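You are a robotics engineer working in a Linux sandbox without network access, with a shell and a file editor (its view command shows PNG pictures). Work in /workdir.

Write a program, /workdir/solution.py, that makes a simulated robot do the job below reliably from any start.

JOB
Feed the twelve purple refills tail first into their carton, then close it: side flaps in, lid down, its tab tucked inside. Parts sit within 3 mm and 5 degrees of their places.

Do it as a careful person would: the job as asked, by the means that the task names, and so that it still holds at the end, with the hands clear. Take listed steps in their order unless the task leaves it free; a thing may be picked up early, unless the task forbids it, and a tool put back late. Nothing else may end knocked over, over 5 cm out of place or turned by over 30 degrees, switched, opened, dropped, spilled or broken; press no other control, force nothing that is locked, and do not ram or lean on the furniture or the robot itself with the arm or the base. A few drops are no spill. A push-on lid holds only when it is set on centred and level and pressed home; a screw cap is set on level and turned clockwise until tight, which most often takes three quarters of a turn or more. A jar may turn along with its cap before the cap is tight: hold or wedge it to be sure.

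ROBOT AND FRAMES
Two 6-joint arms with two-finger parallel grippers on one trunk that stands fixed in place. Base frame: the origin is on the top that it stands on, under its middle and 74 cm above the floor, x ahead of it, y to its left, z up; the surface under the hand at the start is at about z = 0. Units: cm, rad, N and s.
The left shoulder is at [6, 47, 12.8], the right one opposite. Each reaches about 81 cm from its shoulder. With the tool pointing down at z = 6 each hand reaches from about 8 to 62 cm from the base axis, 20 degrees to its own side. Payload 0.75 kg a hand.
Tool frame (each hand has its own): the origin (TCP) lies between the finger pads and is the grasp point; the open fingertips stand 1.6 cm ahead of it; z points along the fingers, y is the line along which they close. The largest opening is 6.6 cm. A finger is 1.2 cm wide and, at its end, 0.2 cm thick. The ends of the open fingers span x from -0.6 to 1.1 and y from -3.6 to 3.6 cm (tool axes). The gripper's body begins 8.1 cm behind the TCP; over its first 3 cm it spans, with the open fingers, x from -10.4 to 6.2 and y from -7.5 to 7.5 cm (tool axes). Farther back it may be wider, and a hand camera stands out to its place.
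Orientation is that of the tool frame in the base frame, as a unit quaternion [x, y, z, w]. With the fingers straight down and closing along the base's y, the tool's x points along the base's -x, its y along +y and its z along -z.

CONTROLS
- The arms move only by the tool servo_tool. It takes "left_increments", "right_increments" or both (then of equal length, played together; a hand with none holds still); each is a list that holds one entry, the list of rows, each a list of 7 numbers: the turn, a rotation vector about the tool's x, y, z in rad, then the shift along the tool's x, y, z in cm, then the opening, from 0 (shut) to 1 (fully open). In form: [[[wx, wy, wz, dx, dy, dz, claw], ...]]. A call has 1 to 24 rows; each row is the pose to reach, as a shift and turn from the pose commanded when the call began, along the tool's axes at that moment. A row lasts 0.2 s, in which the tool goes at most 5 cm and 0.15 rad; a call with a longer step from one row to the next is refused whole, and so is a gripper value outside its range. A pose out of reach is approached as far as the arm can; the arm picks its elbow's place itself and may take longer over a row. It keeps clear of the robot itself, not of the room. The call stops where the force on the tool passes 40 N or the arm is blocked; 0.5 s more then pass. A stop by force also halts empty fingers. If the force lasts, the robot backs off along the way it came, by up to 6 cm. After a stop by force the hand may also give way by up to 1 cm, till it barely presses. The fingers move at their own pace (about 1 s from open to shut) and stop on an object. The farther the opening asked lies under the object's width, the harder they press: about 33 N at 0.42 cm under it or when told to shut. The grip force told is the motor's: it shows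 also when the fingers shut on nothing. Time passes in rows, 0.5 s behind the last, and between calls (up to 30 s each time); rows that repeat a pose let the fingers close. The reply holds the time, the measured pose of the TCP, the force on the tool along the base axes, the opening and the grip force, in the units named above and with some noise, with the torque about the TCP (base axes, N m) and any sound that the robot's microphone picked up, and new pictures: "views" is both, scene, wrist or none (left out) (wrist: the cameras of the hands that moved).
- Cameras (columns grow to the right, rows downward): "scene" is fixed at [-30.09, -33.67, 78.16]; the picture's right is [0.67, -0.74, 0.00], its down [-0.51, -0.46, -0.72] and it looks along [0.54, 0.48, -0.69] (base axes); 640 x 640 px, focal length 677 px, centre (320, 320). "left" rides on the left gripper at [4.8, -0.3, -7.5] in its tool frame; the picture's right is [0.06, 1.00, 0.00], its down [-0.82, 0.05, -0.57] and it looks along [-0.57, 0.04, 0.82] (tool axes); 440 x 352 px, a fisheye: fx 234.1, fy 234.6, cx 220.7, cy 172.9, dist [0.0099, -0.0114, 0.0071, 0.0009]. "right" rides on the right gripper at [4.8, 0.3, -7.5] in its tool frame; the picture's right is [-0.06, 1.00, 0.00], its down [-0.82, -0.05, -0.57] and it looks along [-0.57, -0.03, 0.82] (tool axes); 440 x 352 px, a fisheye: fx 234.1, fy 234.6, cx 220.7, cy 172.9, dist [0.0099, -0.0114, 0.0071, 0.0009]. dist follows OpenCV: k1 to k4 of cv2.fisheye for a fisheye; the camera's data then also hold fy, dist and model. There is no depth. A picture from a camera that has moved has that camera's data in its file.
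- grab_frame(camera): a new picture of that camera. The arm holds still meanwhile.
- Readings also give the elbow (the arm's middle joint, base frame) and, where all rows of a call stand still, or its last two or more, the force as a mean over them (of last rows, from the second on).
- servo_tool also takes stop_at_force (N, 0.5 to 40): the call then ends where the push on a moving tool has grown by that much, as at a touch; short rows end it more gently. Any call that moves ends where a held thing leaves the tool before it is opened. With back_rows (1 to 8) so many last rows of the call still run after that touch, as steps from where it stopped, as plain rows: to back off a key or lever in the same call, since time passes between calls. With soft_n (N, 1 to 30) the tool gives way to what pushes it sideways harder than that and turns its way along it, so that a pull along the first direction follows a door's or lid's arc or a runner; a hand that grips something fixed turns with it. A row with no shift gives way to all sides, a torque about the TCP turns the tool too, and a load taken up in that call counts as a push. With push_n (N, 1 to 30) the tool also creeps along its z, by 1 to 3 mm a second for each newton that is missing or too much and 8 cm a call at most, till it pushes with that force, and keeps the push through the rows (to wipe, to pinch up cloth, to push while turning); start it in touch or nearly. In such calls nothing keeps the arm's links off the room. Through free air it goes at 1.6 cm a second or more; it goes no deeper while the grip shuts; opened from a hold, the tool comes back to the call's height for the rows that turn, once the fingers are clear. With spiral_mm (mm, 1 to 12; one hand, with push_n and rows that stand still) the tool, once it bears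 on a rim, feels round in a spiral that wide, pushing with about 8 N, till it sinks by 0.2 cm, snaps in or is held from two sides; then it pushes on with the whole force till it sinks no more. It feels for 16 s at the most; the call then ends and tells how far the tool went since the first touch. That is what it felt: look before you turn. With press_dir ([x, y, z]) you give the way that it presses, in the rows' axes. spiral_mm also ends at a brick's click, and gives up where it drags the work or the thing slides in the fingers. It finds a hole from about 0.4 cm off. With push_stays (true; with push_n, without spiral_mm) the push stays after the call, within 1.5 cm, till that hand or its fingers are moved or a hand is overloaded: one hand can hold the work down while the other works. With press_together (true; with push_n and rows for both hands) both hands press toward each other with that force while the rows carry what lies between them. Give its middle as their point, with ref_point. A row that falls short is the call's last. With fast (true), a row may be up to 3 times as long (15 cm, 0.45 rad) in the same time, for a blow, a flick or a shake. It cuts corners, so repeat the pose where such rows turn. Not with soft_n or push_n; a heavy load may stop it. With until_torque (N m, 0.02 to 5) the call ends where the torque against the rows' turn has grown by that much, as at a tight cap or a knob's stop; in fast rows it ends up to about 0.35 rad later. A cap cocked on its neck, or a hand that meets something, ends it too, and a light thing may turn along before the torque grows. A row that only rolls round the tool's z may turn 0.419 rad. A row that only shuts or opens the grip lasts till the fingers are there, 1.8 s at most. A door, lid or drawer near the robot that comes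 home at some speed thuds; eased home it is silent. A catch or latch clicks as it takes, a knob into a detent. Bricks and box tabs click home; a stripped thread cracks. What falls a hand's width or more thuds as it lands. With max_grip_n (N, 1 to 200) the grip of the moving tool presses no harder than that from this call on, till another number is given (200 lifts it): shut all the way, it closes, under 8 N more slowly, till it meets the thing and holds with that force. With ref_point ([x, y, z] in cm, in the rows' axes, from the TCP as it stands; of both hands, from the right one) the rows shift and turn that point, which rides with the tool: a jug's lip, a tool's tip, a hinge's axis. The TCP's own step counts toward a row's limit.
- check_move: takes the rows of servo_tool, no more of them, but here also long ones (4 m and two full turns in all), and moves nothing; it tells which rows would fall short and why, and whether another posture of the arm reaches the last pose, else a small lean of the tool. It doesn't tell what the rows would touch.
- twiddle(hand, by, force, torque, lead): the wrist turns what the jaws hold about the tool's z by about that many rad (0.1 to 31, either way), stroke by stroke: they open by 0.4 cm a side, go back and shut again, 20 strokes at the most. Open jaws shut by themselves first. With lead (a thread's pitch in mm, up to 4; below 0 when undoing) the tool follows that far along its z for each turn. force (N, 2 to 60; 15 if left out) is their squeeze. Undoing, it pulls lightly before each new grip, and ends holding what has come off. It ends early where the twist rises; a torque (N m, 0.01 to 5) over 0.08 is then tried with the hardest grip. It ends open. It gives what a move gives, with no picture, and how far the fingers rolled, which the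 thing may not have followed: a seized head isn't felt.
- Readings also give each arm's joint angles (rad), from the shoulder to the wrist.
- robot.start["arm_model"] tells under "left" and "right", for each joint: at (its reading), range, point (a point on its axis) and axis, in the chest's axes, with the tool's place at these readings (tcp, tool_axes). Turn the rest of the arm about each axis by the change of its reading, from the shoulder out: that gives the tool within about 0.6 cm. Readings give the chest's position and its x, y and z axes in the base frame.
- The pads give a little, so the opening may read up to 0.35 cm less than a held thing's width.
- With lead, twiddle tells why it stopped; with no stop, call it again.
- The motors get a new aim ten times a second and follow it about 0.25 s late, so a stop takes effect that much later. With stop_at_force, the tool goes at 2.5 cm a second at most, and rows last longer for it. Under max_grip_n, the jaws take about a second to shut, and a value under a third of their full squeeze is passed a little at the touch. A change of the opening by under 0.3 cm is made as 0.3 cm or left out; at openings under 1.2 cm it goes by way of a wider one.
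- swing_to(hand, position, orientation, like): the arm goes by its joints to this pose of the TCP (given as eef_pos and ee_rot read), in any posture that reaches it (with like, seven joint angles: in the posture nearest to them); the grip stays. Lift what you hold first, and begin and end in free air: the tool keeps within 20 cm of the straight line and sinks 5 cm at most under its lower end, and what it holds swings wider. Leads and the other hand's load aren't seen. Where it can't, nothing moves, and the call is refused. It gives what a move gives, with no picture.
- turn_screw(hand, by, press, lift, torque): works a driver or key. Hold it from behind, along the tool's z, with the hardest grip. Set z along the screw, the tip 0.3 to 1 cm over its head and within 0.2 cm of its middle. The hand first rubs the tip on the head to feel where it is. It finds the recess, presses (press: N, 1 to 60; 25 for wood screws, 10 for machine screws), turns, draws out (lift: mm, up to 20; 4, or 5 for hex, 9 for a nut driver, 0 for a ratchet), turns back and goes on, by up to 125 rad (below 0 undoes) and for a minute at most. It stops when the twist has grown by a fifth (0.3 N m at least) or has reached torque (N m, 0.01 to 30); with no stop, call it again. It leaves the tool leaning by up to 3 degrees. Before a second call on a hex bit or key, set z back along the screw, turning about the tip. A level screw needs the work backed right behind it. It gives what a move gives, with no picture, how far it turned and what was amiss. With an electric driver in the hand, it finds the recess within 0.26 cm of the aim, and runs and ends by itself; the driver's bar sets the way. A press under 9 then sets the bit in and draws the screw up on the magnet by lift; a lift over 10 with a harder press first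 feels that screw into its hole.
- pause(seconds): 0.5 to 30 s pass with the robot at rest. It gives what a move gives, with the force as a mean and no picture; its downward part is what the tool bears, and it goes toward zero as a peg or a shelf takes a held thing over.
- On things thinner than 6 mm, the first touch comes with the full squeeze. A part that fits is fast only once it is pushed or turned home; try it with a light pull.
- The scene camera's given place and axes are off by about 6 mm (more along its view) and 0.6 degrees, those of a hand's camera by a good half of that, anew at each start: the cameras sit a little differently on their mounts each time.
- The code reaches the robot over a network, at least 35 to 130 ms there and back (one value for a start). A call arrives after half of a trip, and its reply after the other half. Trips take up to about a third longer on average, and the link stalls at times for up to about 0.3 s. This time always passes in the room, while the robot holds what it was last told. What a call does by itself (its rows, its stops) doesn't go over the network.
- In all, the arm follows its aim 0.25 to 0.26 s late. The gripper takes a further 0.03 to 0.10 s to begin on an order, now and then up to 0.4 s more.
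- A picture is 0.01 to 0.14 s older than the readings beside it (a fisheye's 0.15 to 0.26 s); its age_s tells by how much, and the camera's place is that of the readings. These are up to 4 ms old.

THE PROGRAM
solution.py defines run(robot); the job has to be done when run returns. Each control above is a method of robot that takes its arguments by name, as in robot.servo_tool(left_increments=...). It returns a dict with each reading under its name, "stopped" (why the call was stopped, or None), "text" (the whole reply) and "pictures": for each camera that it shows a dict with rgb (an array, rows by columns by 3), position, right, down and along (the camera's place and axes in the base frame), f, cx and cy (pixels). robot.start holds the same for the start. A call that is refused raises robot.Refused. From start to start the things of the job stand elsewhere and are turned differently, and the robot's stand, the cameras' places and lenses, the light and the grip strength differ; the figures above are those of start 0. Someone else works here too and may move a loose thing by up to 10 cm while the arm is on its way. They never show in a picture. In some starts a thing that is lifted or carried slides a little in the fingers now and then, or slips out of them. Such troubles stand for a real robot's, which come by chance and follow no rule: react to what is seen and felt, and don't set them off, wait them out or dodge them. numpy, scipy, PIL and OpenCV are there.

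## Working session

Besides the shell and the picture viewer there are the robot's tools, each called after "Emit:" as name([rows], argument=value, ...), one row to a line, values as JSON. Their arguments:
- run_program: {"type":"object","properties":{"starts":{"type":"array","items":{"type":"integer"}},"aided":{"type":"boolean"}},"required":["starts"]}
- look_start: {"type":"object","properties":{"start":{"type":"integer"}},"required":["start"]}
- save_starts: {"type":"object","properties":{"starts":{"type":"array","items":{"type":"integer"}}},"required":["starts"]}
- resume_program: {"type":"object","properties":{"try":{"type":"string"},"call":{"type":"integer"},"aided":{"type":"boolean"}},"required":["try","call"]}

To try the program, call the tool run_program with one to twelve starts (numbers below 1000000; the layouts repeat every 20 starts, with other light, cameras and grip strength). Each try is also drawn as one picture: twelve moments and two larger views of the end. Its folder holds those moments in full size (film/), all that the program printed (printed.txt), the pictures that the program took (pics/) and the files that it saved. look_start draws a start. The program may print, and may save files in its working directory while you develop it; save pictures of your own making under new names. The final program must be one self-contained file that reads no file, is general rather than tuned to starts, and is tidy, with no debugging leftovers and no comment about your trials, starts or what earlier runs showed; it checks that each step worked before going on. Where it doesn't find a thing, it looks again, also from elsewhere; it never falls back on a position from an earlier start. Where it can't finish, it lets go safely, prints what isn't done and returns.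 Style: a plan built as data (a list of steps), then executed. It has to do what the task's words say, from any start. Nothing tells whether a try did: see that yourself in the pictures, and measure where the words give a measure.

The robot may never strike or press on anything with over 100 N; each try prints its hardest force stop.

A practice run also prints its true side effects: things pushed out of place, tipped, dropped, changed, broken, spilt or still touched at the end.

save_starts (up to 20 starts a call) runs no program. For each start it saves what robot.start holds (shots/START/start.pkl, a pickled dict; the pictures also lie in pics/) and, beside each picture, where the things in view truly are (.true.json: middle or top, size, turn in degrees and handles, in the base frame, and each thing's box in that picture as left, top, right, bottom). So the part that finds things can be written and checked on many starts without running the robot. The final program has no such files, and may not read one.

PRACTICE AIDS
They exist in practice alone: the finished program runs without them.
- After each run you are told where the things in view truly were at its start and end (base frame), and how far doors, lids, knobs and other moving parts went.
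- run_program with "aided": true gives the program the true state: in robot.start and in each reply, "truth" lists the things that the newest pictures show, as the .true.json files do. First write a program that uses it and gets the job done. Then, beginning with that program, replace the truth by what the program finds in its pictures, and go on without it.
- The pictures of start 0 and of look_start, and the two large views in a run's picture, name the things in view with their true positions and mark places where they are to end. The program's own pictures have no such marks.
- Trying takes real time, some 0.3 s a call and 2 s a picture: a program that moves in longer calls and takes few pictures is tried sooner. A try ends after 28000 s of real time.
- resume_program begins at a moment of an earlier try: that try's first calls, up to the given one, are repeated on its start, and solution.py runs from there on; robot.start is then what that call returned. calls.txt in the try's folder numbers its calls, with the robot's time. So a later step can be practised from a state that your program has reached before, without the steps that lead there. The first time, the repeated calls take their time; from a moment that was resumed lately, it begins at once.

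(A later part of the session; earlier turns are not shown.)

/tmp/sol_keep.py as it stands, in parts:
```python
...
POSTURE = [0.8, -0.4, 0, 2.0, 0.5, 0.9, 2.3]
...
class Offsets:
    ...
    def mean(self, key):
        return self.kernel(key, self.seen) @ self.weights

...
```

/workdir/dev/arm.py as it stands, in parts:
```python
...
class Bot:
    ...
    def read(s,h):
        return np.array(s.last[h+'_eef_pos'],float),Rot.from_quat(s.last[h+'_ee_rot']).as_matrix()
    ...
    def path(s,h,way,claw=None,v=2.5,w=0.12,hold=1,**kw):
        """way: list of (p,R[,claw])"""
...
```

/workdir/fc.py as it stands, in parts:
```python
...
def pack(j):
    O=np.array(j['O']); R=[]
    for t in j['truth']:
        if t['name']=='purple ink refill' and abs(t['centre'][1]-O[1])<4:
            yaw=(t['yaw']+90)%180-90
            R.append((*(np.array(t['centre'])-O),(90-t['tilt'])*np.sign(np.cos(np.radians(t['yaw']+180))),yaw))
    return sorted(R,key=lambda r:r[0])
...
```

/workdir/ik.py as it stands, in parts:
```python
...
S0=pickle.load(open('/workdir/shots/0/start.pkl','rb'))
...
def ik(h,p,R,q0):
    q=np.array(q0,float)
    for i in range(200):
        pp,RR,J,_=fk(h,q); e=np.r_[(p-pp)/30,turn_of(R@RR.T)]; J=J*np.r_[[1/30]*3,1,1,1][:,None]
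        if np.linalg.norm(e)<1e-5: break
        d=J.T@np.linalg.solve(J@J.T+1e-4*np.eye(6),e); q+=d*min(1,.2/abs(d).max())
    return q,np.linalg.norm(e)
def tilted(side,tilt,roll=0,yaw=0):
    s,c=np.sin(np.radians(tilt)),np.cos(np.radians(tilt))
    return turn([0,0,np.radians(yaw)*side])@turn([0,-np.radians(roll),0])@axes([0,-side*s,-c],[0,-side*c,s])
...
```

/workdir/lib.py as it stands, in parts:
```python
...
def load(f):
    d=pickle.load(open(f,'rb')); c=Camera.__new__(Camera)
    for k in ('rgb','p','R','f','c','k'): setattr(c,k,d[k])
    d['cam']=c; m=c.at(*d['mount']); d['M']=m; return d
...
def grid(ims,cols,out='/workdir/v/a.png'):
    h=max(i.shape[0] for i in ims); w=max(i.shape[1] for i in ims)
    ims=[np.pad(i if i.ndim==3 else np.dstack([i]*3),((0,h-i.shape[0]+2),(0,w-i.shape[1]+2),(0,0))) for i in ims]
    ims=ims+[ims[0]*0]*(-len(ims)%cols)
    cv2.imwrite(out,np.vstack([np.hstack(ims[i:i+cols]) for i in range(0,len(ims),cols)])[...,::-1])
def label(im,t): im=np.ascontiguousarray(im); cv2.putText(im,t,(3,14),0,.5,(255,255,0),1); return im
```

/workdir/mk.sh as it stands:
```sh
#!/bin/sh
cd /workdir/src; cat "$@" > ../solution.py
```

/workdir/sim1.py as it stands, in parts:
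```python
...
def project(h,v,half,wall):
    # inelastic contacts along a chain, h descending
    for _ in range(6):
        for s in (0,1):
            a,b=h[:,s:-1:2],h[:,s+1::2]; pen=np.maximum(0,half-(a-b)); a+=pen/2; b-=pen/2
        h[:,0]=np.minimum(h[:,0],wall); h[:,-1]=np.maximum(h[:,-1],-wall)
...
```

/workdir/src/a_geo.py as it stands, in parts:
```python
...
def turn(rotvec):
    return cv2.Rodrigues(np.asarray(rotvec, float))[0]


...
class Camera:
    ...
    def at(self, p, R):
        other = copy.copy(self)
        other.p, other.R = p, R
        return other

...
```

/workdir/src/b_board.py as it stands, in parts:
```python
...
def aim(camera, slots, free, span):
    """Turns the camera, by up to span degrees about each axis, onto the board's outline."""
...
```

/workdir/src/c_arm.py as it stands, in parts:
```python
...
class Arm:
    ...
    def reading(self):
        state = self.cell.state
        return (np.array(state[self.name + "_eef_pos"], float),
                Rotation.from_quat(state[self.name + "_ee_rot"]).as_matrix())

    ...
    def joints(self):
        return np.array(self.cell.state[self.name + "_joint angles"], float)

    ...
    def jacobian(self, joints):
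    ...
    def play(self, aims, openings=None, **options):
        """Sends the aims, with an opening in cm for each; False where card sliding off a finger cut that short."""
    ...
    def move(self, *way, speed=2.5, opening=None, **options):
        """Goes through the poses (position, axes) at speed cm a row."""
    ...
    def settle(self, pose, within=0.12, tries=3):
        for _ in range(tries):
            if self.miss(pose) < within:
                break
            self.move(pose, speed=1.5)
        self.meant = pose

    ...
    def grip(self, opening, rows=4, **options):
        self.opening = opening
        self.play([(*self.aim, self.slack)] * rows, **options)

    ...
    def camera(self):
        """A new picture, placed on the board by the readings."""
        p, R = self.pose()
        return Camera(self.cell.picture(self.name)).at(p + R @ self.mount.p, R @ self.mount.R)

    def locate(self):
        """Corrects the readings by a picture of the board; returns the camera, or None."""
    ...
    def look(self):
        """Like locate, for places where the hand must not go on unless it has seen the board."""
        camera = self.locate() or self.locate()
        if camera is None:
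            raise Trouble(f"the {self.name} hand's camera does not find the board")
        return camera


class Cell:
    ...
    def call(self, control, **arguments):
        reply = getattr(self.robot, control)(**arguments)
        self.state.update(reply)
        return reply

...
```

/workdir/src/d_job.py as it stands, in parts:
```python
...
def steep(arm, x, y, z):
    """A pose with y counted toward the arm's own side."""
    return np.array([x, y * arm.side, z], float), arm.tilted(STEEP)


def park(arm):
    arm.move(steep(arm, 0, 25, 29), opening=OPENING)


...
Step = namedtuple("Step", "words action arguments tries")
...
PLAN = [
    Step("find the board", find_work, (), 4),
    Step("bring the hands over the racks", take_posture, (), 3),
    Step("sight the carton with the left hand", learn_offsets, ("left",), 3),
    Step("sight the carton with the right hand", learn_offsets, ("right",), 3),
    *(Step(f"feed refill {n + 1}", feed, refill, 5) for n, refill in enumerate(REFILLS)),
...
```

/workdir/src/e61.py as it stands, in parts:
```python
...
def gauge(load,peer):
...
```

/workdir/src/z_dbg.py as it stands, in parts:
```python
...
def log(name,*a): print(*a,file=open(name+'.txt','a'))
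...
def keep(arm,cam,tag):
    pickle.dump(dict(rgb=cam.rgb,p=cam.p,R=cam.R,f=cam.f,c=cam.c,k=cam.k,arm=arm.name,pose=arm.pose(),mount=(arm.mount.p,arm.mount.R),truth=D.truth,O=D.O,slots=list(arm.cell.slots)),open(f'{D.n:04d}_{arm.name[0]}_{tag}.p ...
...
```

```bash
cd /workdir && cat ik.py | head -60; python3 -c "
import pickle,numpy as np
s=pickle.load(open('shots/0/start.pkl','rb'))
for k,v in s['arm_model']['left'].items(): print(k,np.round(v,3).tolist())
print(s['left_ee_rot'],s['left_eef_pos'],s['left_joint angles'],{k:v for k,v in s['pictures']['left'].items() if k!='rgb'})
"; cat st.sh; tail -n 12 runs/084_start3136/calls.txt | cut -c1-220
```

```text
exec(open('/workdir/lib.py').read())
S0=pickle.load(open('/workdir/shots/0/start.pkl','rb'))
MODEL={h:{k:np.array(v) for k,v in S0['arm_model'][h].items()} for h in('left','right')}
CH=np.array(S0['chest position']); O=np.array([18.8,.5,0])
def fk(h,q):
    m=MODEL[h]; R,t,lines=np.eye(3),np.zeros(3),[]
    for ax,pt,an in zip(m['axis'],m['point'],q-m['at']):
        lines.append((R@ax,R@pt+t)); s=turn(ax*an); t,R=t+R@(pt-s@pt),R@s
    tcp=R@m['tcp']+t; J=np.array([np.r_[np.cross(a,tcp-o),a] for a,o in lines]).T
    return tcp+CH-O,R@m['tool_axes'].T,J,[o+CH-O for a,o in lines]
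def ik(h,p,R,q0):
    q=np.array(q0,float)
    for i in range(200):
        pp,RR,J,_=fk(h,q); e=np.r_[(p-pp)/30,turn_of(R@RR.T)]; J=J*np.r_[[1/30]*3,1,1,1][:,None]
        if np.linalg.norm(e)<1e-5: break
        d=J.T@np.linalg.solve(J@J.T+1e-4*np.eye(6),e); q+=d*min(1,.2/abs(d).max())
    return q,np.linalg.norm(e)
def tilted(side,tilt,roll=0,yaw=0):
    s,c=np.sin(np.radians(tilt)),np.cos(np.radians(tilt))
    return turn([0,0,np.radians(yaw)*side])@turn([0,-np.radians(roll),0])@axes([0,-side*s,-c],[0,-side*c,s])
if __name__=='__main__':
    q=np.array(S0['right_joint angles']); p,R,_,_=fk('right',q); print(p+O,S0['right_eef_pos'],Rotation.from_matrix(R).as_quat(),S0['right_ee_rot'])
    for tilt,roll,yaw in [(40,0,0),(55,0,0),(72,0,0),(72,20,0),(72,35,0),(40,-20,0),(40,-40,0),(40,20,0),(40,40,0),(30,40,0),(30,60,0),(40,0,30),(40,0,60),(40,0,90),(55,0,90),(65,0,90),(65,0,70),(65,0,50),(90,0,70),(40,0,-30),(60,0,-30),(80,0,-30)]:
        R=tilted(-1,tilt,roll,yaw); p=np.array([0,-1,20.3])-R@TIP; q=np.array(POSTURE)
        for t in np.linspace(.1,1,10): q,e=ik('right',p,tilted(-1,40+(tilt-40)*t,roll*t,yaw*t),q)
        print(tilt,roll,yaw,q,round(e,4),'wrist',fk('right',q)[3][5],'z',R[:,2])
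at [1.045, 0.229, 0.0, 1.032, 0.002, 1.901, 1.04]
range [[-3.054, 3.054], [-1.815, 1.222], [0.0, 0.0], [0.035, 3.107], [-3.054, 3.054], [-1.833, 2.199], [-3.054, 3.054]]
point [[6.0, 47.0, -4.8], [6.0, 47.0, 0.0], [6.0, 47.0, 0.0], [12.33, 36.09, 27.87], [21.89, 19.61, 33.96], [26.67, 11.38, 37.01], [26.55, 11.55, 26.54]]
axis [[0.0, 0.0, -1.0], [0.865, 0.502, 0.0], [0.0, 0.0, 0.0], [0.865, 0.502, 0.0], [-0.478, 0.824, -0.305], [0.865, 0.501, -0.002], [0.011, -0.017, 1.0]]
#!/bin/sh
# st.sh run stepnumber -> src/s_state.py ; prints the call number
f=$(ls /workdir/runs/$1/state_$2_*.txt); echo $f
sed 's/^STATE [0-9]* /D.S=/' $f > /workdir/src/s_state.py
67 95.6 s servo_tool
68 99.2 s servo_tool
69 99.2 s grab_frame
70 100.4 s servo_tool
71 101.6 s servo_tool
72 101.7 s grab_frame
73 101.7 s grab_frame
74 103.5 s servo_tool
75 104.7 s servo_tool
76 105.8 s servo_tool
77 105.9 s grab_frame
78 107.7 s servo_toolTraceback (most recent call last):
  File "<string>", line 4, in <module>
    for k,v in s['arm_model']['left'].items(): print(k,np.round(v,3).tolist())
                                                       ~~~~~~~~^^^^^
    return _wrapfunc(a, 'round', decimals=decimals, out=out)
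    return _wrapit(obj, method, *args, **kwds)
    result = getattr(arr, method)(*args, **kwds)
numpy._core._exceptions._UFuncOutputCastingError: Cannot cast ufunc 'multiply' output from dtype('float64') to dtype('bool') with casting rule 'same_kind'
```

```bash
cd /workdir && cat lib.py; cat > t45.py <<'E'
exec(open('/workdir/ik.py').read().split("if __name__")[0])
s=S0; print(s['left_ee_rot'],s['left_eef_pos'],s['left_joint angles'],{k:v for k,v in s['pictures']['left'].items() if k!='rgb'})
for h,side in(('right',-1),('left',1)):
  for tilt in (40,25,15,10):
    for y,z in ((0,21),(0,41),(22,19),(22,41),(-22,19),(-22,41)):
        R=tilted(side,tilt); p=np.array([0,y*side,z]); q=np.array(POSTURE)
        q,e=ik(h,np.array([0,0,21.]),tilted(side,40),q)
        for t in np.linspace(.1,1,10): q,e=ik(h,np.array([0,0,21.])*(1-t)+p*t,tilted(side,40+(tilt-40)*t),q)
        print(h,tilt,y,z,q.round(2),round(e,3))
E
python3 t45.py
```

```text
import pickle,glob,json,time,sys
for f in ('a_geo','b_board','c_arm'): exec(open(f'/workdir/src/{f}.py').read())
np.set_printoptions(precision=2,suppress=True,linewidth=170)
def load(f):
    d=pickle.load(open(f,'rb')); c=Camera.__new__(Camera)
    for k in ('rgb','p','R','f','c','k'): setattr(c,k,d[k])
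    d['cam']=c; m=c.at(*d['mount']); d['M']=m; return d
def pic(f):
    j=json.load(open(f[:-4]+'.json')); j['rgb']=cv2.imread(f)[...,::-1].copy(); return Camera(j)
def ortho(c,o,u,v,ur,vr,res=.01,gain=None):
    a=np.arange(*ur,res); b=np.arange(*vr,res); P=np.array(o,float)+a[None,:,None]*np.array(u,float)+b[:,None,None]*np.array(v,float)
    uv=c.project(P).astype(np.float32); im=cv2.remap(c.rgb,uv[...,0],uv[...,1],cv2.INTER_CUBIC)
    return im if gain is None else (255*(im/255)**gain).astype(np.uint8)
def grid(ims,cols,out='/workdir/v/a.png'):
    h=max(i.shape[0] for i in ims); w=max(i.shape[1] for i in ims)
    ims=[np.pad(i if i.ndim==3 else np.dstack([i]*3),((0,h-i.shape[0]+2),(0,w-i.shape[1]+2),(0,0))) for i in ims]
    ims=ims+[ims[0]*0]*(-len(ims)%cols)
    cv2.imwrite(out,np.vstack([np.hstack(ims[i:i+cols]) for i in range(0,len(ims),cols)])[...,::-1])
def label(im,t): im=np.ascontiguousarray(im); cv2.putText(im,t,(3,14),0,.5,(255,255,0),1); return im
[0.003, 1.0, 0.008, -0.006] [26.46, 11.7, 29.85] [1.045, 0.229, 0.0, 1.031, 0.002, 1.901, 1.04] {'position': array([21.77, 11.24, 37.48]), 'right': array([-0.06,  1.  ,  0.02]), 'down': array([0.82, 0.04, 0.57]), 'along': array([ 0.56,  0.04, -0.82]), 'f': 234.1, 'cx': 220.7, 'cy': 172.9, 'fy': 234.6, 'dist': array([ 0.01, -0.01,  0.01,  0.  ]), 'model': 'fisheye', 'age_s': 0.235}
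right 40 0 21 [1.22 0.05 0.   1.72 0.34 0.73 2.61] 0.0
right 40 0 41 [1.22 0.17 0.   0.88 0.23 1.43 2.83] 0.0
right 40 22 19 [ 0.78 -0.57  0.    2.38  0.62  0.9   2.07] 0.0
right 40 22 41 [ 0.78 -0.48  0.    1.56  0.47  1.53  2.46] 0.0
right 40 -22 19 [1.35 1.08 0.   0.08 0.14 1.3  2.93] 0.046
right 40 -22 41 [1.35 0.64 0.   0.38 0.12 1.4  2.96] 0.378
right 25 0 21 [1.25 0.18 0.   1.47 0.15 1.08 2.78] 0.0
right 25 0 41 [1.25 0.58 0.   0.09 0.14 2.05 2.92] 0.045
right 25 22 19 [ 0.93 -0.47  0.    2.21  0.3   1.06  2.4 ] 0.0
right 25 22 41 [ 0.93 -0.33  0.    1.34  0.26  1.77  2.6 ] 0.0
right 25 -22 19 [1.36 1.03 0.   0.14 0.08 1.53 2.95] 0.211
right 25 -22 41 [1.36 0.64 0.   0.39 0.07 1.6  2.96] 0.521
right 15 0 21 [1.28 0.29 0.   1.27 0.08 1.33 2.84] 0.0
right 15 0 41 [1.28 0.51 0.   0.29 0.08 2.09 2.89] 0.145
right 15 22 19 [ 1.01 -0.38  0.    2.11  0.15  1.2   2.54] 0.0
right 15 22 41 [ 1.01 -0.22  0.    1.19  0.15  1.94  2.65] 0.0
right 15 -22 19 [1.37 1.   0.   0.2  0.05 1.59 2.96] 0.289
right 15 -22 41 [1.37 0.69 0.   0.31 0.04 1.86 2.96] 0.666
right 10 0 21 [1.29 0.35 0.   1.16 0.05 1.46 2.86] 0.0
right 10 0 41 [1.29 0.57 0.   0.19 0.05 2.19 2.89] 0.187
right 10 22 19 [ 1.05 -0.33  0.    2.05  0.09  1.27  2.6 ] 0.0
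right 10 22 41 [ 1.05 -0.16  0.    1.12  0.1   2.03  2.67] 0.0
right 10 -22 19 [1.38 0.92 0.   0.36 0.03 1.66 2.95] 0.369
right 10 -22 41 [1.38 0.74 0.   0.22 0.03 1.95 2.96] 0.708
left 40 0 21 [1.21 0.02 0.   1.76 0.35 0.72 2.59] 0.0
left 40 0 41 [1.21 0.13 0.   0.94 0.23 1.41 2.82] 0.0
left 40 22 19 [ 0.74 -0.6   0.    2.39  0.63  0.94  2.03] 0.0
left 40 22 41 [ 0.74 -0.5   0.    1.57  0.5   1.55  2.43] 0.0
left 40 -22 19 [1.35 0.99 0.   0.24 0.15 1.22 2.92] 0.019
left 40 -22 41 [1.35 0.8  0.   0.04 0.12 1.6  2.97] 0.361
left 25 0 21 [1.25 0.15 0.   1.51 0.15 1.07 2.77] 0.0
left 25 0 41 [1.25 0.51 0.   0.21 0.15 2.   2.91] 0.03
left 25 22 19 [ 0.9  -0.5   0.    2.23  0.3   1.08  2.37] 0.0
left 25 22 41 [ 0.9  -0.35  0.    1.36  0.27  1.78  2.57] 0.0
left 25 -22 19 [1.36 0.95 0.   0.28 0.08 1.47 2.94] 0.18
left 25 -22 41 [1.36 0.77 0.   0.12 0.07 1.81 2.97] 0.535
left 15 0 21 [1.27 0.25 0.   1.32 0.08 1.32 2.83] 0.0
left 15 0 41 [1.27 0.59 0.   0.11 0.09 2.19 2.9 ] 0.123
left 15 22 19 [ 0.99 -0.41  0.    2.13  0.15  1.21  2.52] 0.0
left 15 22 41 [ 0.99 -0.25  0.    1.22  0.15  1.95  2.63] 0.0
left 15 -22 19 [1.37 0.93 0.   0.33 0.05 1.61 2.95] 0.289
left 15 -22 41 [1.37 0.83 0.   0.01 0.04 1.97 2.97] 0.61
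left 10 0 21 [1.28 0.31 0.   1.22 0.05 1.44 2.85] 0.0
left 10 0 41 [1.28 0.51 0.   0.29 0.05 2.17 2.88] 0.168
left 10 22 19 [ 1.02 -0.36  0.    2.08  0.09  1.28  2.57] 0.0
left 10 22 41 [ 1.02 -0.19  0.    1.15  0.1   2.03  2.65] 0.0
left 10 -22 19 [1.38 1.01 0.   0.18 0.03 1.75 2.96] 0.34
left 10 -22 41 [1.38 0.68 0.   0.33 0.02 1.93 2.96] 0.69
```

```bash
cd /workdir && cat > t46.py <<'E'
import glob,json,re,numpy as np,os
from fc import pack
for d in sorted(glob.glob('runs/0[6-8]*')):
    if not os.path.exists(d+'/release.txt') or not os.path.exists(d+'/truth.txt'): continue
    J=[json.loads(l) for l in open(d+'/truth.txt')]; H=[j for j in J if j['tag'].startswith('held')]
    rel=[l for l in open(d+'/release.txt')]
    out={'l':[],'r':[]}
    for j,l in zip(H,rel):
        m=re.match(r'feed refill (\d+) (\w) \[(.*?)\] \[(.*?)\]',l)
        if not m or not pack(j): continue
        tail=np.array(m[3].split(),float); lean=np.radians(np.array(m[4].split(),float))
        h=max(pack(j),key=lambda r:r[2])
        if h[2]<11: continue
        out[m[2]].append((h[0]-tail[0]-9*lean[0],(abs(h[1])-abs(tail[1]+9*lean[1]))))
    if len(out['l'])+len(out['r'])>=5:
        print(d[5:],*[' %s x %s | y %.2f±%.2f'%(k,' '.join('%+.0f'%(100*a[0]) for a in v),np.mean([a[1] for a in v]),np.std([a[1] for a in v])) for k,v in out.items() if v])
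E
python3 t46.py
```

```text
067_start1021  l x +6 +10 +3 +1 +2 +1 | y 0.05±0.03  r x -2 +3 +5 -5 -5 -8 | y 0.02±0.05
067_start1384  l x +7 +7 +1 -1 -7 +4 | y 0.03±0.05  r x -5 -2 -1 -5 -7 -1 | y 0.03±0.04
072_start1021  l x +1 +4 -2 +0 +4 -9 | y 0.03±0.05  r x -11 +2 +5 +1 -3 -7 | y -0.01±0.08
072_start3013  l x -0 -5 +7 +5 -5 | y 0.05±0.04  r x -4 -2 -2 -7 | y 0.07±0.06
075_start1021  l x +5 -1 +2 +2 +1 -2 | y 0.05±0.05  r x -10 -6 -5 -4 -6 +2 | y -0.01±0.04
075_start3013  l x +1 +1 -3 -1 -6 +0 | y 0.03±0.03  r x -11 -2 -6 -7 -13 -11 | y 0.00±0.05
080_start1021  l x +5 +1 +5 +1 +2 -4 | y 0.09±0.02
080_start3013  l x -2 +2 -6 -4 | y 0.07±0.02  r x +1 +2 +1 -2 | y 0.02±0.05
081_start1021  l x -5 +0 -3 +4 +4 +1 | y 0.01±0.03  r x -14 -5 -9 -10 -6 -3 | y -0.03±0.06
081_start1384  l x +8 +4 -2 +4 +6 +4 | y 0.05±0.07  r x -11 -3 -4 -14 -7 -10 | y 0.08±0.08
```

```bash
cd /workdir && cat > src/e62.py <<'E'
def joint_test(cell,attempt,hand):
    arm=cell.arms[hand]
    for j,step in ((5,.003),(3,.002),(0,.0012)):
        arm.move(steep(arm,1.5,10,29),steep(arm,1.5,-1,27),opening=0); arm.move(steep(arm,0,-1,25),speed=.3)
        for sign in (1,-1):
            out=[]
            for i in range(10):
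                p0,R0=arm.reading(); q0=arm.joints()[[0,1,3,4,5,6]]
                d=arm.jacobian(arm.joints())[:,j]*step*sign
                arm.play([(arm.aim[0]+d[:3],turn(d[3:])@arm.aim[1],arm.slack)]*2)
                p,R=arm.reading(); t=R0.T@[0,0,-18]
                out.append('%.2f'%((p+R@t)-(p0+R0@t))[0]+'(%d)'%round(1000*(arm.joints()[[0,1,3,4,5,6]]-q0)[j]))
            log('joint',hand,j,sign,*out)
    park(arm)
def gauge_test(cell,attempt,hand):
    arm=cell.arms[hand]; x,y=next(s for s in cell.slots if s[1]*arm.side>0)
    R=arm.tilted(0); at=lambda z,dx=0:(np.array([x+dx,y-.6*arm.side,z]),R)
    arm.move(steep(arm,x,abs(y),27),at(26),at(22.3),opening=2.6); arm.look(); arm.settle(at(22.3),.2); arm.move(at(19.35),speed=1.2); arm.settle(at(19.35),.15,2); arm.look()
    arm.grip(0,5); cell.slots.remove((x,y))
    for z,dx in((20.3,0),(20.3,.15),(20.3,-.15),(26,0),(26,4)):
        arm.move(at(z,dx),speed=1.2); arm.settle(at(z,dx),.1,2); cell.call('pause',seconds=.5)
        keep(arm,arm.locate() or arm.camera(),'gauge')
PLAN[4:]=[Step('gauge',gauge_test,(h,),1) for h in('left','right')]
if JOINTS: PLAN[4:4]=[Step('joint',joint_test,(h,),1) for h in('left','right')]
def put_back(arm): pass
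E
echo "JOINTS=True" > src/e62a.py; ./mk.sh a_geo.py b_board.py c_arm.py d_job.py z_dbg.py e62a.py e62.py
```

```text
(no output)
```

Emit:
run_program(starts=[1021], aided=true)

```text
start 1021: the program ran to its end; ended at 246 s after 220 calls; force stops 0; side effects: dozen refill is still touched; dozen refill is still touched; picture: runs/085_start1021/film.png
truly, at the start (base frame, cm): purple ink refill middle [14.8, 14.0, 10.3], turned 180.0 degrees; purple ink refill middle [22.8, 14.0, 10.3], turned 180.0 degrees; purple ink refill middle [14.8, 18.5, 10.3], turned 180.0 degrees; purple ink refill middle [22.8, 18.5, 10.3], turned 180.0 degrees; purple ink refill middle [14.8, 23.0, 10.3], turned 180.0 degrees; purple ink refill middle [22.8, 23.0, 10.3], turned 180.0 degrees; purple ink refill middle [14.8, -13.0, 10.3], turned 180.0 degrees; purple ink refill middle [22.8, -13.0, 10.3], turned 180.0 degrees; purple ink refill middle [14.8, -17.5, 10.3], turned 180.0 degrees; purple ink refill middle [22.8, -17.5, 10.3], turned 180.0 degrees; purple ink refill middle [14.8, -22.0, 10.3], turned 180.0 degrees; purple ink refill middle [22.8, -22.0, 10.3], turned 180.0 degrees; purple ink carton tuck tab middle [23.4, 0.5, 24.1], turned to 12.0 degrees (shut 100.0, open 0.0); purple ink carton lid middle [22.0, 0.5, 21.7], turned to 122.0 degrees (shut 0.0, open 150.0); purple ink carton left flap middle [19.0, 3.6, 21.1], turned to 112.0 degrees (shut 0.0, open 140.0); purple ink carton right flap middle [19.0, -2.7, 21.0], turned to 118.0 degrees (shut 0.0, open 140.0)
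truly, at the end (base frame, cm): purple ink refill middle [14.8, 14.0, 10.3], turned -1.0 degrees; purple ink refill middle [22.8, 14.0, 10.3], turned -1.0 degrees; purple ink refill middle [14.8, 18.5, 10.3], turned -1.0 degrees; purple ink refill middle [22.8, 18.5, 10.3], turned -1.0 degrees; purple ink refill middle [18.7, 22.8, 16.9], turned -89.0 degrees; purple ink refill middle [22.8, 23.0, 10.3], turned -1.0 degrees; purple ink refill middle [14.8, -13.0, 10.3], turned 0.0 degrees; purple ink refill middle [22.8, -13.0, 10.3], turned 0.0 degrees; purple ink refill middle [14.8, -17.5, 10.3], turned 0.0 degrees; purple ink refill middle [22.8, -17.5, 10.3], turned 0.0 degrees; purple ink refill middle [18.5, -21.9, 17.2], turned -178.0 degrees; purple ink refill middle [22.8, -22.0, 10.3], turned 0.0 degrees; purple ink carton right flap middle [19.0, -2.7, 21.0], turned to 118.0 degrees (shut 0.0, open 140.0); purple ink carton left flap middle [19.0, 3.6, 21.1], turned to 112.0 degrees (shut 0.0, open 140.0); purple ink carton tuck tab middle [23.4, 0.5, 24.2], turned to 12.0 degrees (shut 100.0, open 0.0); purple ink carton lid middle [22.0, 0.5, 21.7], turned to 121.4 degrees (shut 0.0, open 150.0)
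truly, parts that move: purple ink carton tuck tab turns from 100 (shut) to 0 (open) degrees: 12 at the start, 12 to 12 on the way, 12 at the end; purple ink carton lid turns from 0 (shut) to 150 (open) degrees: 122 at the start, 121.4 to 122 on the way, 121.4 at the end; purple ink carton left flap turns from 0 (shut) to 140 (open) degrees: 112 at the start, 112 to 112 on the way, 112 at the end; purple ink carton right flap turns from 0 (shut) to 140 (open) degrees: 118 at the start, 118 to 118 on the way, 118 at the end
Done: twelve refills are in the carton, and it is closed.
lef 112 lid 121.4 rig 118 tuc 12 [2.1 0. ]
```

```bash
cd /workdir && cat runs/085_start1021/joint.txt; cat > t47.py <<'E'
exec(open('/workdir/lib.py').read())
ims=[]
for f in sorted(glob.glob(sys.argv[1]+'/*gauge.pkl')):
    d=load(f); im=d['rgb'].copy()
    ims.append(label(cv2.resize(im[20:200,160:280],None,fx=2.2,fy=2.2,interpolation=cv2.INTER_CUBIC),f[-16:-10]))
grid(ims,5)
E
python3 t47.py runs/085_start1021
```

```text
left 5 1 -0.01(0) -0.06(12) -0.02(0) -0.01(0) -0.03(0) -0.15(9) 0.00(0) -0.01(0) 0.00(0) -0.16(9)
left 5 -1 0.00(0) 0.01(0) 0.00(0) -0.05(0) 0.00(0) 0.00(0) 0.08(-13) -0.02(-1) 0.13(0) -0.01(-7)
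left 3 1 -0.05(-2) -0.03(0) -0.06(-2) -0.05(-2) -0.11(6) -0.03(1) -0.01(0) -0.02(0) -0.11(4) -0.01(0)
left 3 -1 0.00(0) -0.01(0) 0.01(-2) -0.01(0) -0.01(0) 0.00(0) 0.24(-9) -0.05(0) -0.01(0) -0.01(0)
left 0 1 -0.04(0) -0.01(0) -0.05(0) -0.06(0) -0.01(1) -0.19(4) -0.01(0) -0.02(2) -0.05(0) 0.00(0)
left 0 -1 -0.01(0) -0.05(0) 0.00(0) -0.03(0) 0.00(0) -0.02(0) 0.00(0) 0.01(0) 0.25(0) 0.00(0)
right 5 1 -0.01(0) -0.04(15) -0.01(0) -0.01(0) 0.00(0) 0.04(9) -0.01(0) -0.01(4) -0.36(0) -0.01(0)
right 5 -1 -0.01(0) -0.01(0) 0.32(0) -0.01(0) -0.01(0) 0.03(0) -0.01(-2) -0.00(0) -0.01(0) 0.07(-14)
right 3 1 -0.01(0) -0.10(0) -0.01(0) -0.01(0) -0.40(11) 0.00(0) -0.01(0) -0.01(0) -0.01(0) -0.01(0)
right 3 -1 -0.01(0) 0.00(0) -0.07(1) 0.00(2) 0.27(-9) 0.01(0) -0.01(0) -0.03(2) 0.00(0) 0.10(-3)
right 0 1 -0.04(0) -0.11(3) -0.02(0) -0.08(4) -0.01(0) -0.12(3) -0.01(0) -0.09(4) -0.01(0) -0.12(1)
right 0 -1 -0.01(2) 0.00(0) -0.01(0) -0.05(0) -0.03(0) 0.00(-2) -0.03(0) 0.11(-1) 0.00(0) 0.09(0)
```

View /workdir/v/a.png

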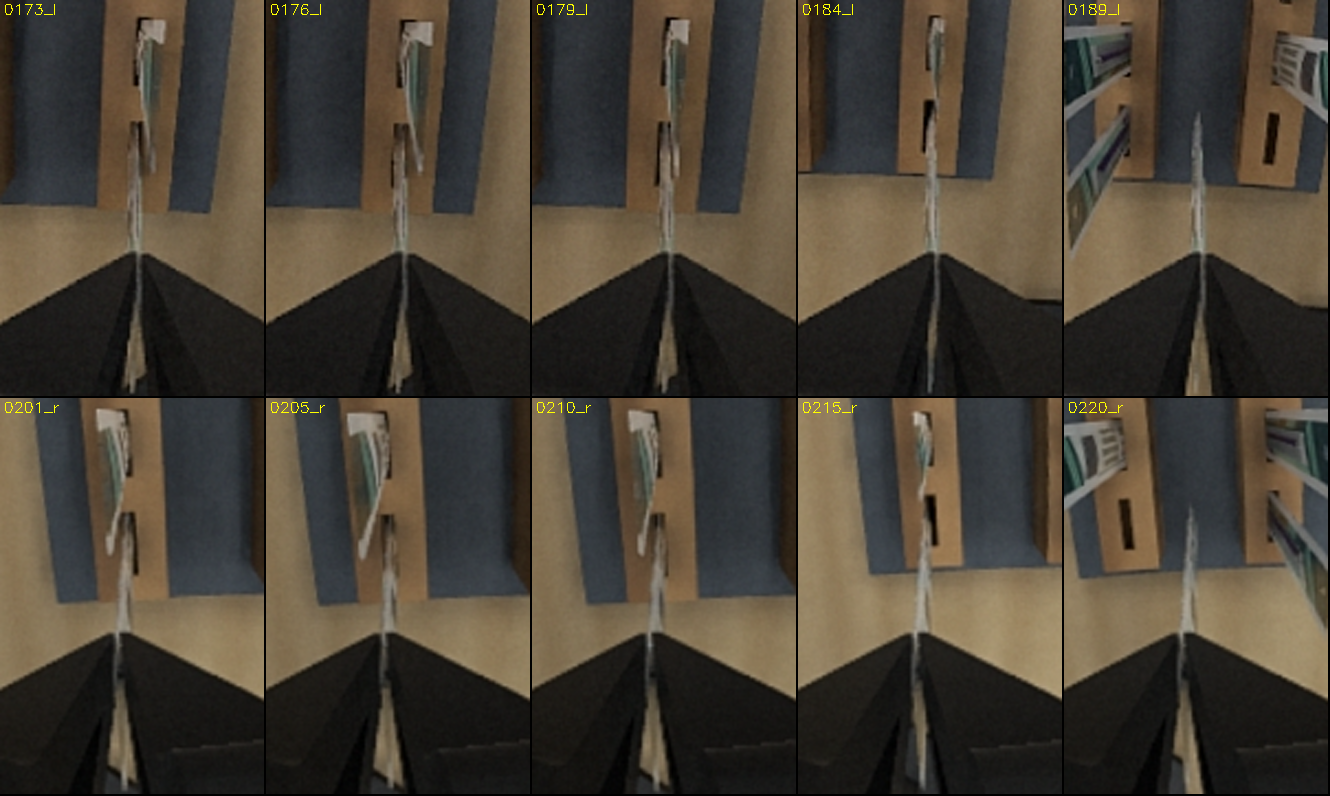

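```bash
cd /workdir && cat > t48.py <<'E'
exec(open('/workdir/lib.py').read())
def strip(d,edge):
    M=d['M']; z=np.arange(2.5,18.6,.1); y=np.arange(-1,1.001,.02)
    P=np.stack(np.broadcast_arrays(edge,y[None,:],z[:,None]),-1)
    uv=M.project(P).astype(np.float32)
    return cv2.remap(M.rgb,uv[...,0],uv[...,1],cv2.INTER_CUBIC)
ims=[]
for run in sys.argv[1:]:
  for f in sorted(glob.glob(run+'/*gauge.pkl')):
    d=load(f); p,R=d['pose']
    s=strip(d,.75); s=cv2.resize(s,None,fx=1.3,fy=3); s[::6,s.shape[1]//2]=(255,0,0); ims.append(label(s,f[-16:-10]))
    T=min((t for t in d['truth'] if t['name']=='purple ink refill'),key=lambda t:np.linalg.norm(np.array(t['centre'])-d['O']-p-9*R[:,2]))
    print(f[-16:-10],d['mount'][0],R.T@(np.array(T['centre'])-d['O']-p),T['tilt'],R[:,1])
grid(ims,10)
E
python3 t48.py runs/085_start1021
```

```text
0173_l [ 5.12 -0.39 -7.42] [-0.6   0.01  9.21] 90 [-1.  0. -0.]
0176_l [ 5.12 -0.39 -7.42] [-0.66 -0.04  9.16] 89 [-1.  0.  0.]
0179_l [ 5.12 -0.39 -7.42] [-0.59 -0.06  9.23] 90 [-1.  0. -0.]
0184_l [ 5.12 -0.39 -7.42] [-0.52 -0.07  9.15] 90 [-1.  0.  0.]
0189_l [ 5.12 -0.39 -7.42] [-0.52 -0.07  9.16] 90 [-1.  0. -0.]
0201_r [ 4.96  0.58 -7.81] [-0.48 -0.02  8.87] 90 [ 1. -0. -0.]
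0205_r [ 4.96  0.58 -7.81] [-0.54 -0.09  8.91] 89 [ 1. -0.  0.]
0210_r [ 4.96  0.58 -7.81] [-0.51  0.01  8.83] 90 [1.   0.   0.01]
0215_r [ 4.96  0.58 -7.81] [-0.54  0.06  8.84] 90 [ 1. -0. -0.]
0220_r [ 4.96  0.58 -7.81] [-0.49 -0.01  8.93] 90 [ 1.    0.   -0.01]
```

View /workdir/v/a.png

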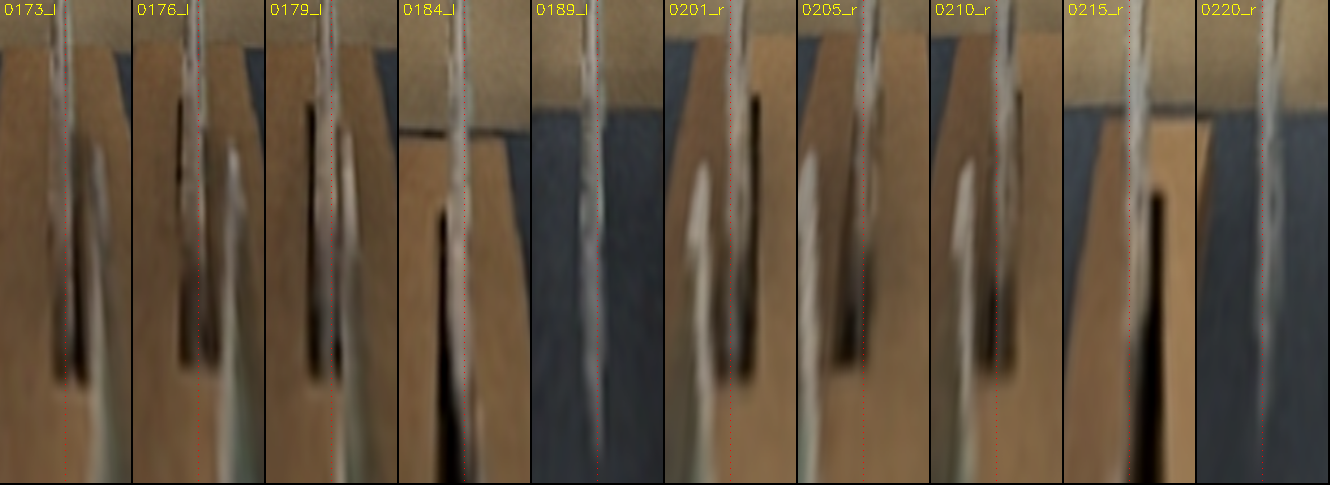

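```bash
cd /workdir && grep -E "refill (5|6|7|8) " runs/081_start1384/locate.txt | cut -c1-140; grep -E "refill (2|6|10) " runs/081_start1384/creep.txt; python3 fc.py land runs/081_start1384; python3 fc.py steps runs/081_start1384; ls runs/081_start1384/pics | head -5;  ls runs/081_start1384/pics | wc -l
```

```text
[152] l feed refill 5  [-3.94 19.03 22.45] jump [ 0.01  0.05 -0.01] [0.1 0.  0.1]
[156] l feed refill 5  [-3.95 18.78 19.1 ] jump [ 0.03  0.02 -0.01] [0. 0. 0.]
[163] l feed refill 5  [ 0.15  0.11 39.4 ] jump [-0.01  0.01  0.  ] [-0. -0. -0.]
[167] l feed refill 5  [-0.66  0.06 22.32] jump [ 0.01  0.   -0.01] [ 0. -0. -0.]
[169] l feed refill 5  [-0.79 -0.28 21.06] jump [-0. -0.  0.] [-0.  0. -0.]
[176] l feed refill 5  [-0.16 -0.12 25.98] jump [-0.01 -0.01 -0.  ] [-0.  0. -0.]
[181] r feed refill 6  [ -4.15 -18.87  22.4 ] jump [-0.08  0.03  0.  ] [0.1 0.2 0.1]
[185] r feed refill 6  [ -4.07 -18.9   19.04] jump [0.04 0.03 0.05] [ 0.1 -0.1  0. ]
[192] r feed refill 6  [ 0.3  -0.06 39.29] jump [0.02 0.01 0.  ] [-0. -0. -0.]
[197] r feed refill 6  [-0.26 -0.3  22.43] jump [0.02 0.01 0.  ] [ 0.  -0.   0.1]
[199] r feed refill 6  [-0.46  0.28 21.21] jump [0.02 0.01 0.01] [ 0.  -0.  -0.1]
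[207] r feed refill 6  [ 0.02  0.22 25.85] jump [-0.02  0.   -0.  ] [-0.  0.  0.]
[211] r feed refill 7  [  4.13 -18.87  22.34] jump [0.05 0.   0.01] [ 0.  -0.1 -0.2]
[213] r feed refill 7  [  4.1  -18.87  19.4 ] jump [0.01 0.02 0.02] [ 0.  -0.  -0.1]
[220] r feed refill 7  [ 0.86  0.03 39.59] jump [ 0.01 -0.   -0.  ] [-0.  -0.   0.1]
[224] r feed refill 7  [-0.03 -0.28 22.32] jump [0.01 0.01 0.  ] [ 0. -0.  0.]
[226] r feed refill 7  [-0.01  0.18 21.25] jump [-0.    0.01  0.  ] [ 0.  0. -0.]
[232] r feed refill 7  [ 0.03  0.11 26.03] jump [-0.    0.01 -0.  ] [ 0. -0.  0.]
[237] l feed refill 8  [ 3.77 18.79 22.4 ] jump [-0.08  0.02  0.01] [-0.   0.2 -0.1]
[241] l feed refill 8  [ 4.09 18.72 19.47] jump [ 0.    0.04 -0.02] [ 0. -0.  0.]
[248] l feed refill 8  [ 1.28 -0.14 39.91] jump [ 0.01  0.   -0.  ] [ 0.  -0.1  0. ]
[252] l feed refill 8  [ 0.4   0.05 22.31] jump [-0.01 -0.01 -0.01] [-0.  0.  0.]
[254] l feed refill 8  [ 0.13 -0.36 21.27] jump [-0.01 -0.01 -0.  ] [-0.  0. -0.]
[262] l feed refill 8  [ 0.02 -0.19 26.03] jump [-0.01 -0.    0.  ] [ 0.  0. -0.]
feed refill 2 r 0 new  [-0.16  0.11 -0.12] [ 0.14 -0.03 -0.32]
feed refill 2 r 1 keep [0.05 0.1  0.05] [ 0.3  -0.04 -0.25]
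feed refill 2 r 2 new  [-0.28  0.04 -0.01] [0.11 0.16 0.08]
feed refill 2 r 3 keep [-0.08  0.06  0.11] [0.19 0.1  0.05]
feed refill 2 r 4 keep [-0.03  0.01 -0.09] [ 0.21  0.13 -0.01]
feed refill 6 r 0 new  [-0.13  0.12 -0.21] [ 0.07 -0.03 -0.09]
feed refill 6 r 1 keep [-0.03 -0.11 -0.09] [-0.06  0.02  0.  ]
feed refill 6 r 2 keep [0.02 0.06 0.21] [0.21 0.1  0.01]
feed refill 6 r 3 keep [-0.03 -0.02 -0.11] [ 0.12  0.05 -0.06]
feed refill 10 r 0 new  [-0.1   0.11 -0.1 ] [ 0.09 -0.14 -0.  ]
feed refill 10 r 1 keep [-0.12  0.02 -0.01] [ 0.17 -0.01 -0.13]
feed refill 10 r 2 keep [0.08 0.01 0.13] [ 0.25 -0.11 -0.09]
feed refill 10 r 3 keep [ 0.03 -0.03 -0.08] [ 0.16 -0.22 -0.02]
081_start1384
  l [-1.56 -1.15  3.59] [-1.42  0.  ] -1.7,1.3|2-18^2.0 -> -1.9,1.3|2+1 t-0.1,-0.1 
  r [-1.3   1.17  3.5 ] [-1.83  0.21] -1.7,1.4|2+0^2.0 -> -1.5,1.3|0+0 t-0.1,0.1 
  r [-0.91  1.14  2.84] [-1.67  0.09] -1.2,1.3|2+5^1.4 -> -1.3,1.3|2+0 t-0.1,0.1 
  l [-0.65 -1.2   3.22] [-1.84 -0.07] -0.9,1.3|2+0^1.6 -> -1.0,1.2|2+0 t-0.1,-0.1 
  l [-0.28 -1.21  3.16] [-1.89  0.18] -0.6,1.2|2-13^1.6 -> -0.7,1.3|2+1 t-0.1,-0.1 
  r [0.06 1.2  3.26] [-2.05  0.12] -0.3,1.3|2-3^1.6 -> -0.3,1.3|1+0 t-0.1,0.1 c0.0,0.1 
  r [0.39 1.17 2.98] [-2.26 -0.23] -0.1,1.2|2+10^1.4 -> 0.0,1.2|3+4 t-0.1,0.1 c0.0,0.1 
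  l [ 0.7  -1.2   2.69] [-2.15 -0.06] 0.4,1.3|2-7^1.1 -> 0.4,1.3|2+0 t-0.1,-0.1 c0.0,0.0 
  l [ 1.14 -1.2   2.85] [-1.88  0.14] 0.9,1.2|2-16^1.2 -> 0.9,1.3|2+0 t-0.1,-0.1 c0.0,0.0 
  r [1.35 1.21 3.2 ] [-1.78  0.16] 1.0,1.2|2+2^1.5 -> 0.8,1.2|3+0 t-0.1,0.0 c0.0,0.0 
  r [1.68 1.21 2.75] [-2.42 -0.08] 1.2,1.2|2+5^1.3 -> 1.1,1.2|2+3 t-0.0,0.1 c0.1,0.1 
  l [ 2.05 -1.17  3.11] [-2.51 -0.  ] 1.7,1.1|3-1^1.6 -> 1.5,1.2|3+0 t-0.0,0.1 c0.1,0.1 
081_start1384
  1 t-0.1,-0.1 L -1.9,1.3|2+1 R 
  2 t-0.1,0.1 L -2.0,1.2|0+3 R -1.5,1.3|0+0
  3 t-0.1,0.1 L -2.0,1.2|0+4 R -1.8,1.3|1+0 -1.3,1.3|2+0
  4 t-0.1,-0.1 L -2.0,1.3|0+3 -1.0,1.2|2+0 R -1.8,1.2|1-1 -1.3,1.2|1-2
  5 t-0.1,-0.1 L -2.0,1.3|0+4 -1.1,1.2|2+0 -0.7,1.3|2+1 R -1.9,1.2|1+5 -1.3,1.2|2-2
  6 t-0.1,0.1 c0.0,0.1 L -1.3,1.1|1-5 -0.8,1.2|1+1 R -1.3,1.3|1-6 -0.3,1.3|1+0
  7 t-0.1,0.1 c0.0,0.1 L -1.3,1.1|1-6 -0.8,1.2|1+1 R -1.3,1.3|1-6 -0.5,1.3|2+0 0.0,1.2|3+4
  8 t-0.1,-0.1 c0.0,0.0 L -1.4,1.2|1-6 -0.8,1.3|1+1 0.4,1.3|2+0 R -1.3,1.2|1-7 -0.6,1.2|2-1 -0.1,1.2|2-2
  9 t-0.1,-0.1 c0.0,0.0 L -1.4,1.2|1-6 -0.8,1.3|1+1 0.1,1.3|3+0 0.9,1.3|2+0 R -1.3,1.2|1-7 -0.6,1.2|2-2 -0.1,1.2|2-2
  10 t-0.1,0.0 c0.0,0.0 L -1.4,1.2|1-6 -0.8,1.3|1+1 -0.2,1.2|2-10 0.4,1.3|2+0 R -1.3,1.3|1-7 -0.6,1.2|1+1 -0.1,1.3|1-2 0.8,1.2|3+0
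  11 t-0.0,0.1 c0.1,0.1 L -1.9,1.2|0+7 -1.3,1.1|1-5 -0.7,1.2|1+1 -0.1,1.2|2-9 0.6,1.2|2+1 R -1.2,1.3|1-7 -0.6,1.3|2+2 0.0,1.3|2-1 0.6,1.3|2+7 1.1,1.2|2+3
  12 t-0.0,0.1 c0.1,0.1 L -1.9,1.2|0+5 -1.2,1.1|1-5 -0.7,1.2|1+1 -0.1,1.2|2-10 0.6,1.2|2+1 1.5,1.2|3+0 R -1.2,1.3|1-7 -0.6,1.3|2+2 0.0,1.3|2-1 0.6,1.3|2+7 1.1,1.2|2+3
  end t-0.0,0.1 L -1.9,1.2|0+5 -1.2,1.1|1-5 -0.7,1.2|1+1 -0.1,1.2|2-10 0.6,1.2|2+1 1.5,1.2|3+0 R -1.8,1.3|1+5 -1.2,1.3|1-7 -0.6,1.3|2+2 0.0,1.3|2-1 0.6,1.3|2+7 1.1,1.2|2+3
  end t-0.0,0.1 L -1.9,1.2|0+5 -1.2,1.1|1-5 -0.7,1.2|1+1 -0.1,1.2|2-10 0.6,1.2|2+1 1.5,1.2|3+0 R -1.8,1.3|1+5 -1.2,1.3|1-7 -0.6,1.3|2+2 0.0,1.3|2-1 0.6,1.3|2+7 1.1,1.2|2+3
000_left.json
000_left.png
000_right.json
000_right.png
000_scene.json
248
```

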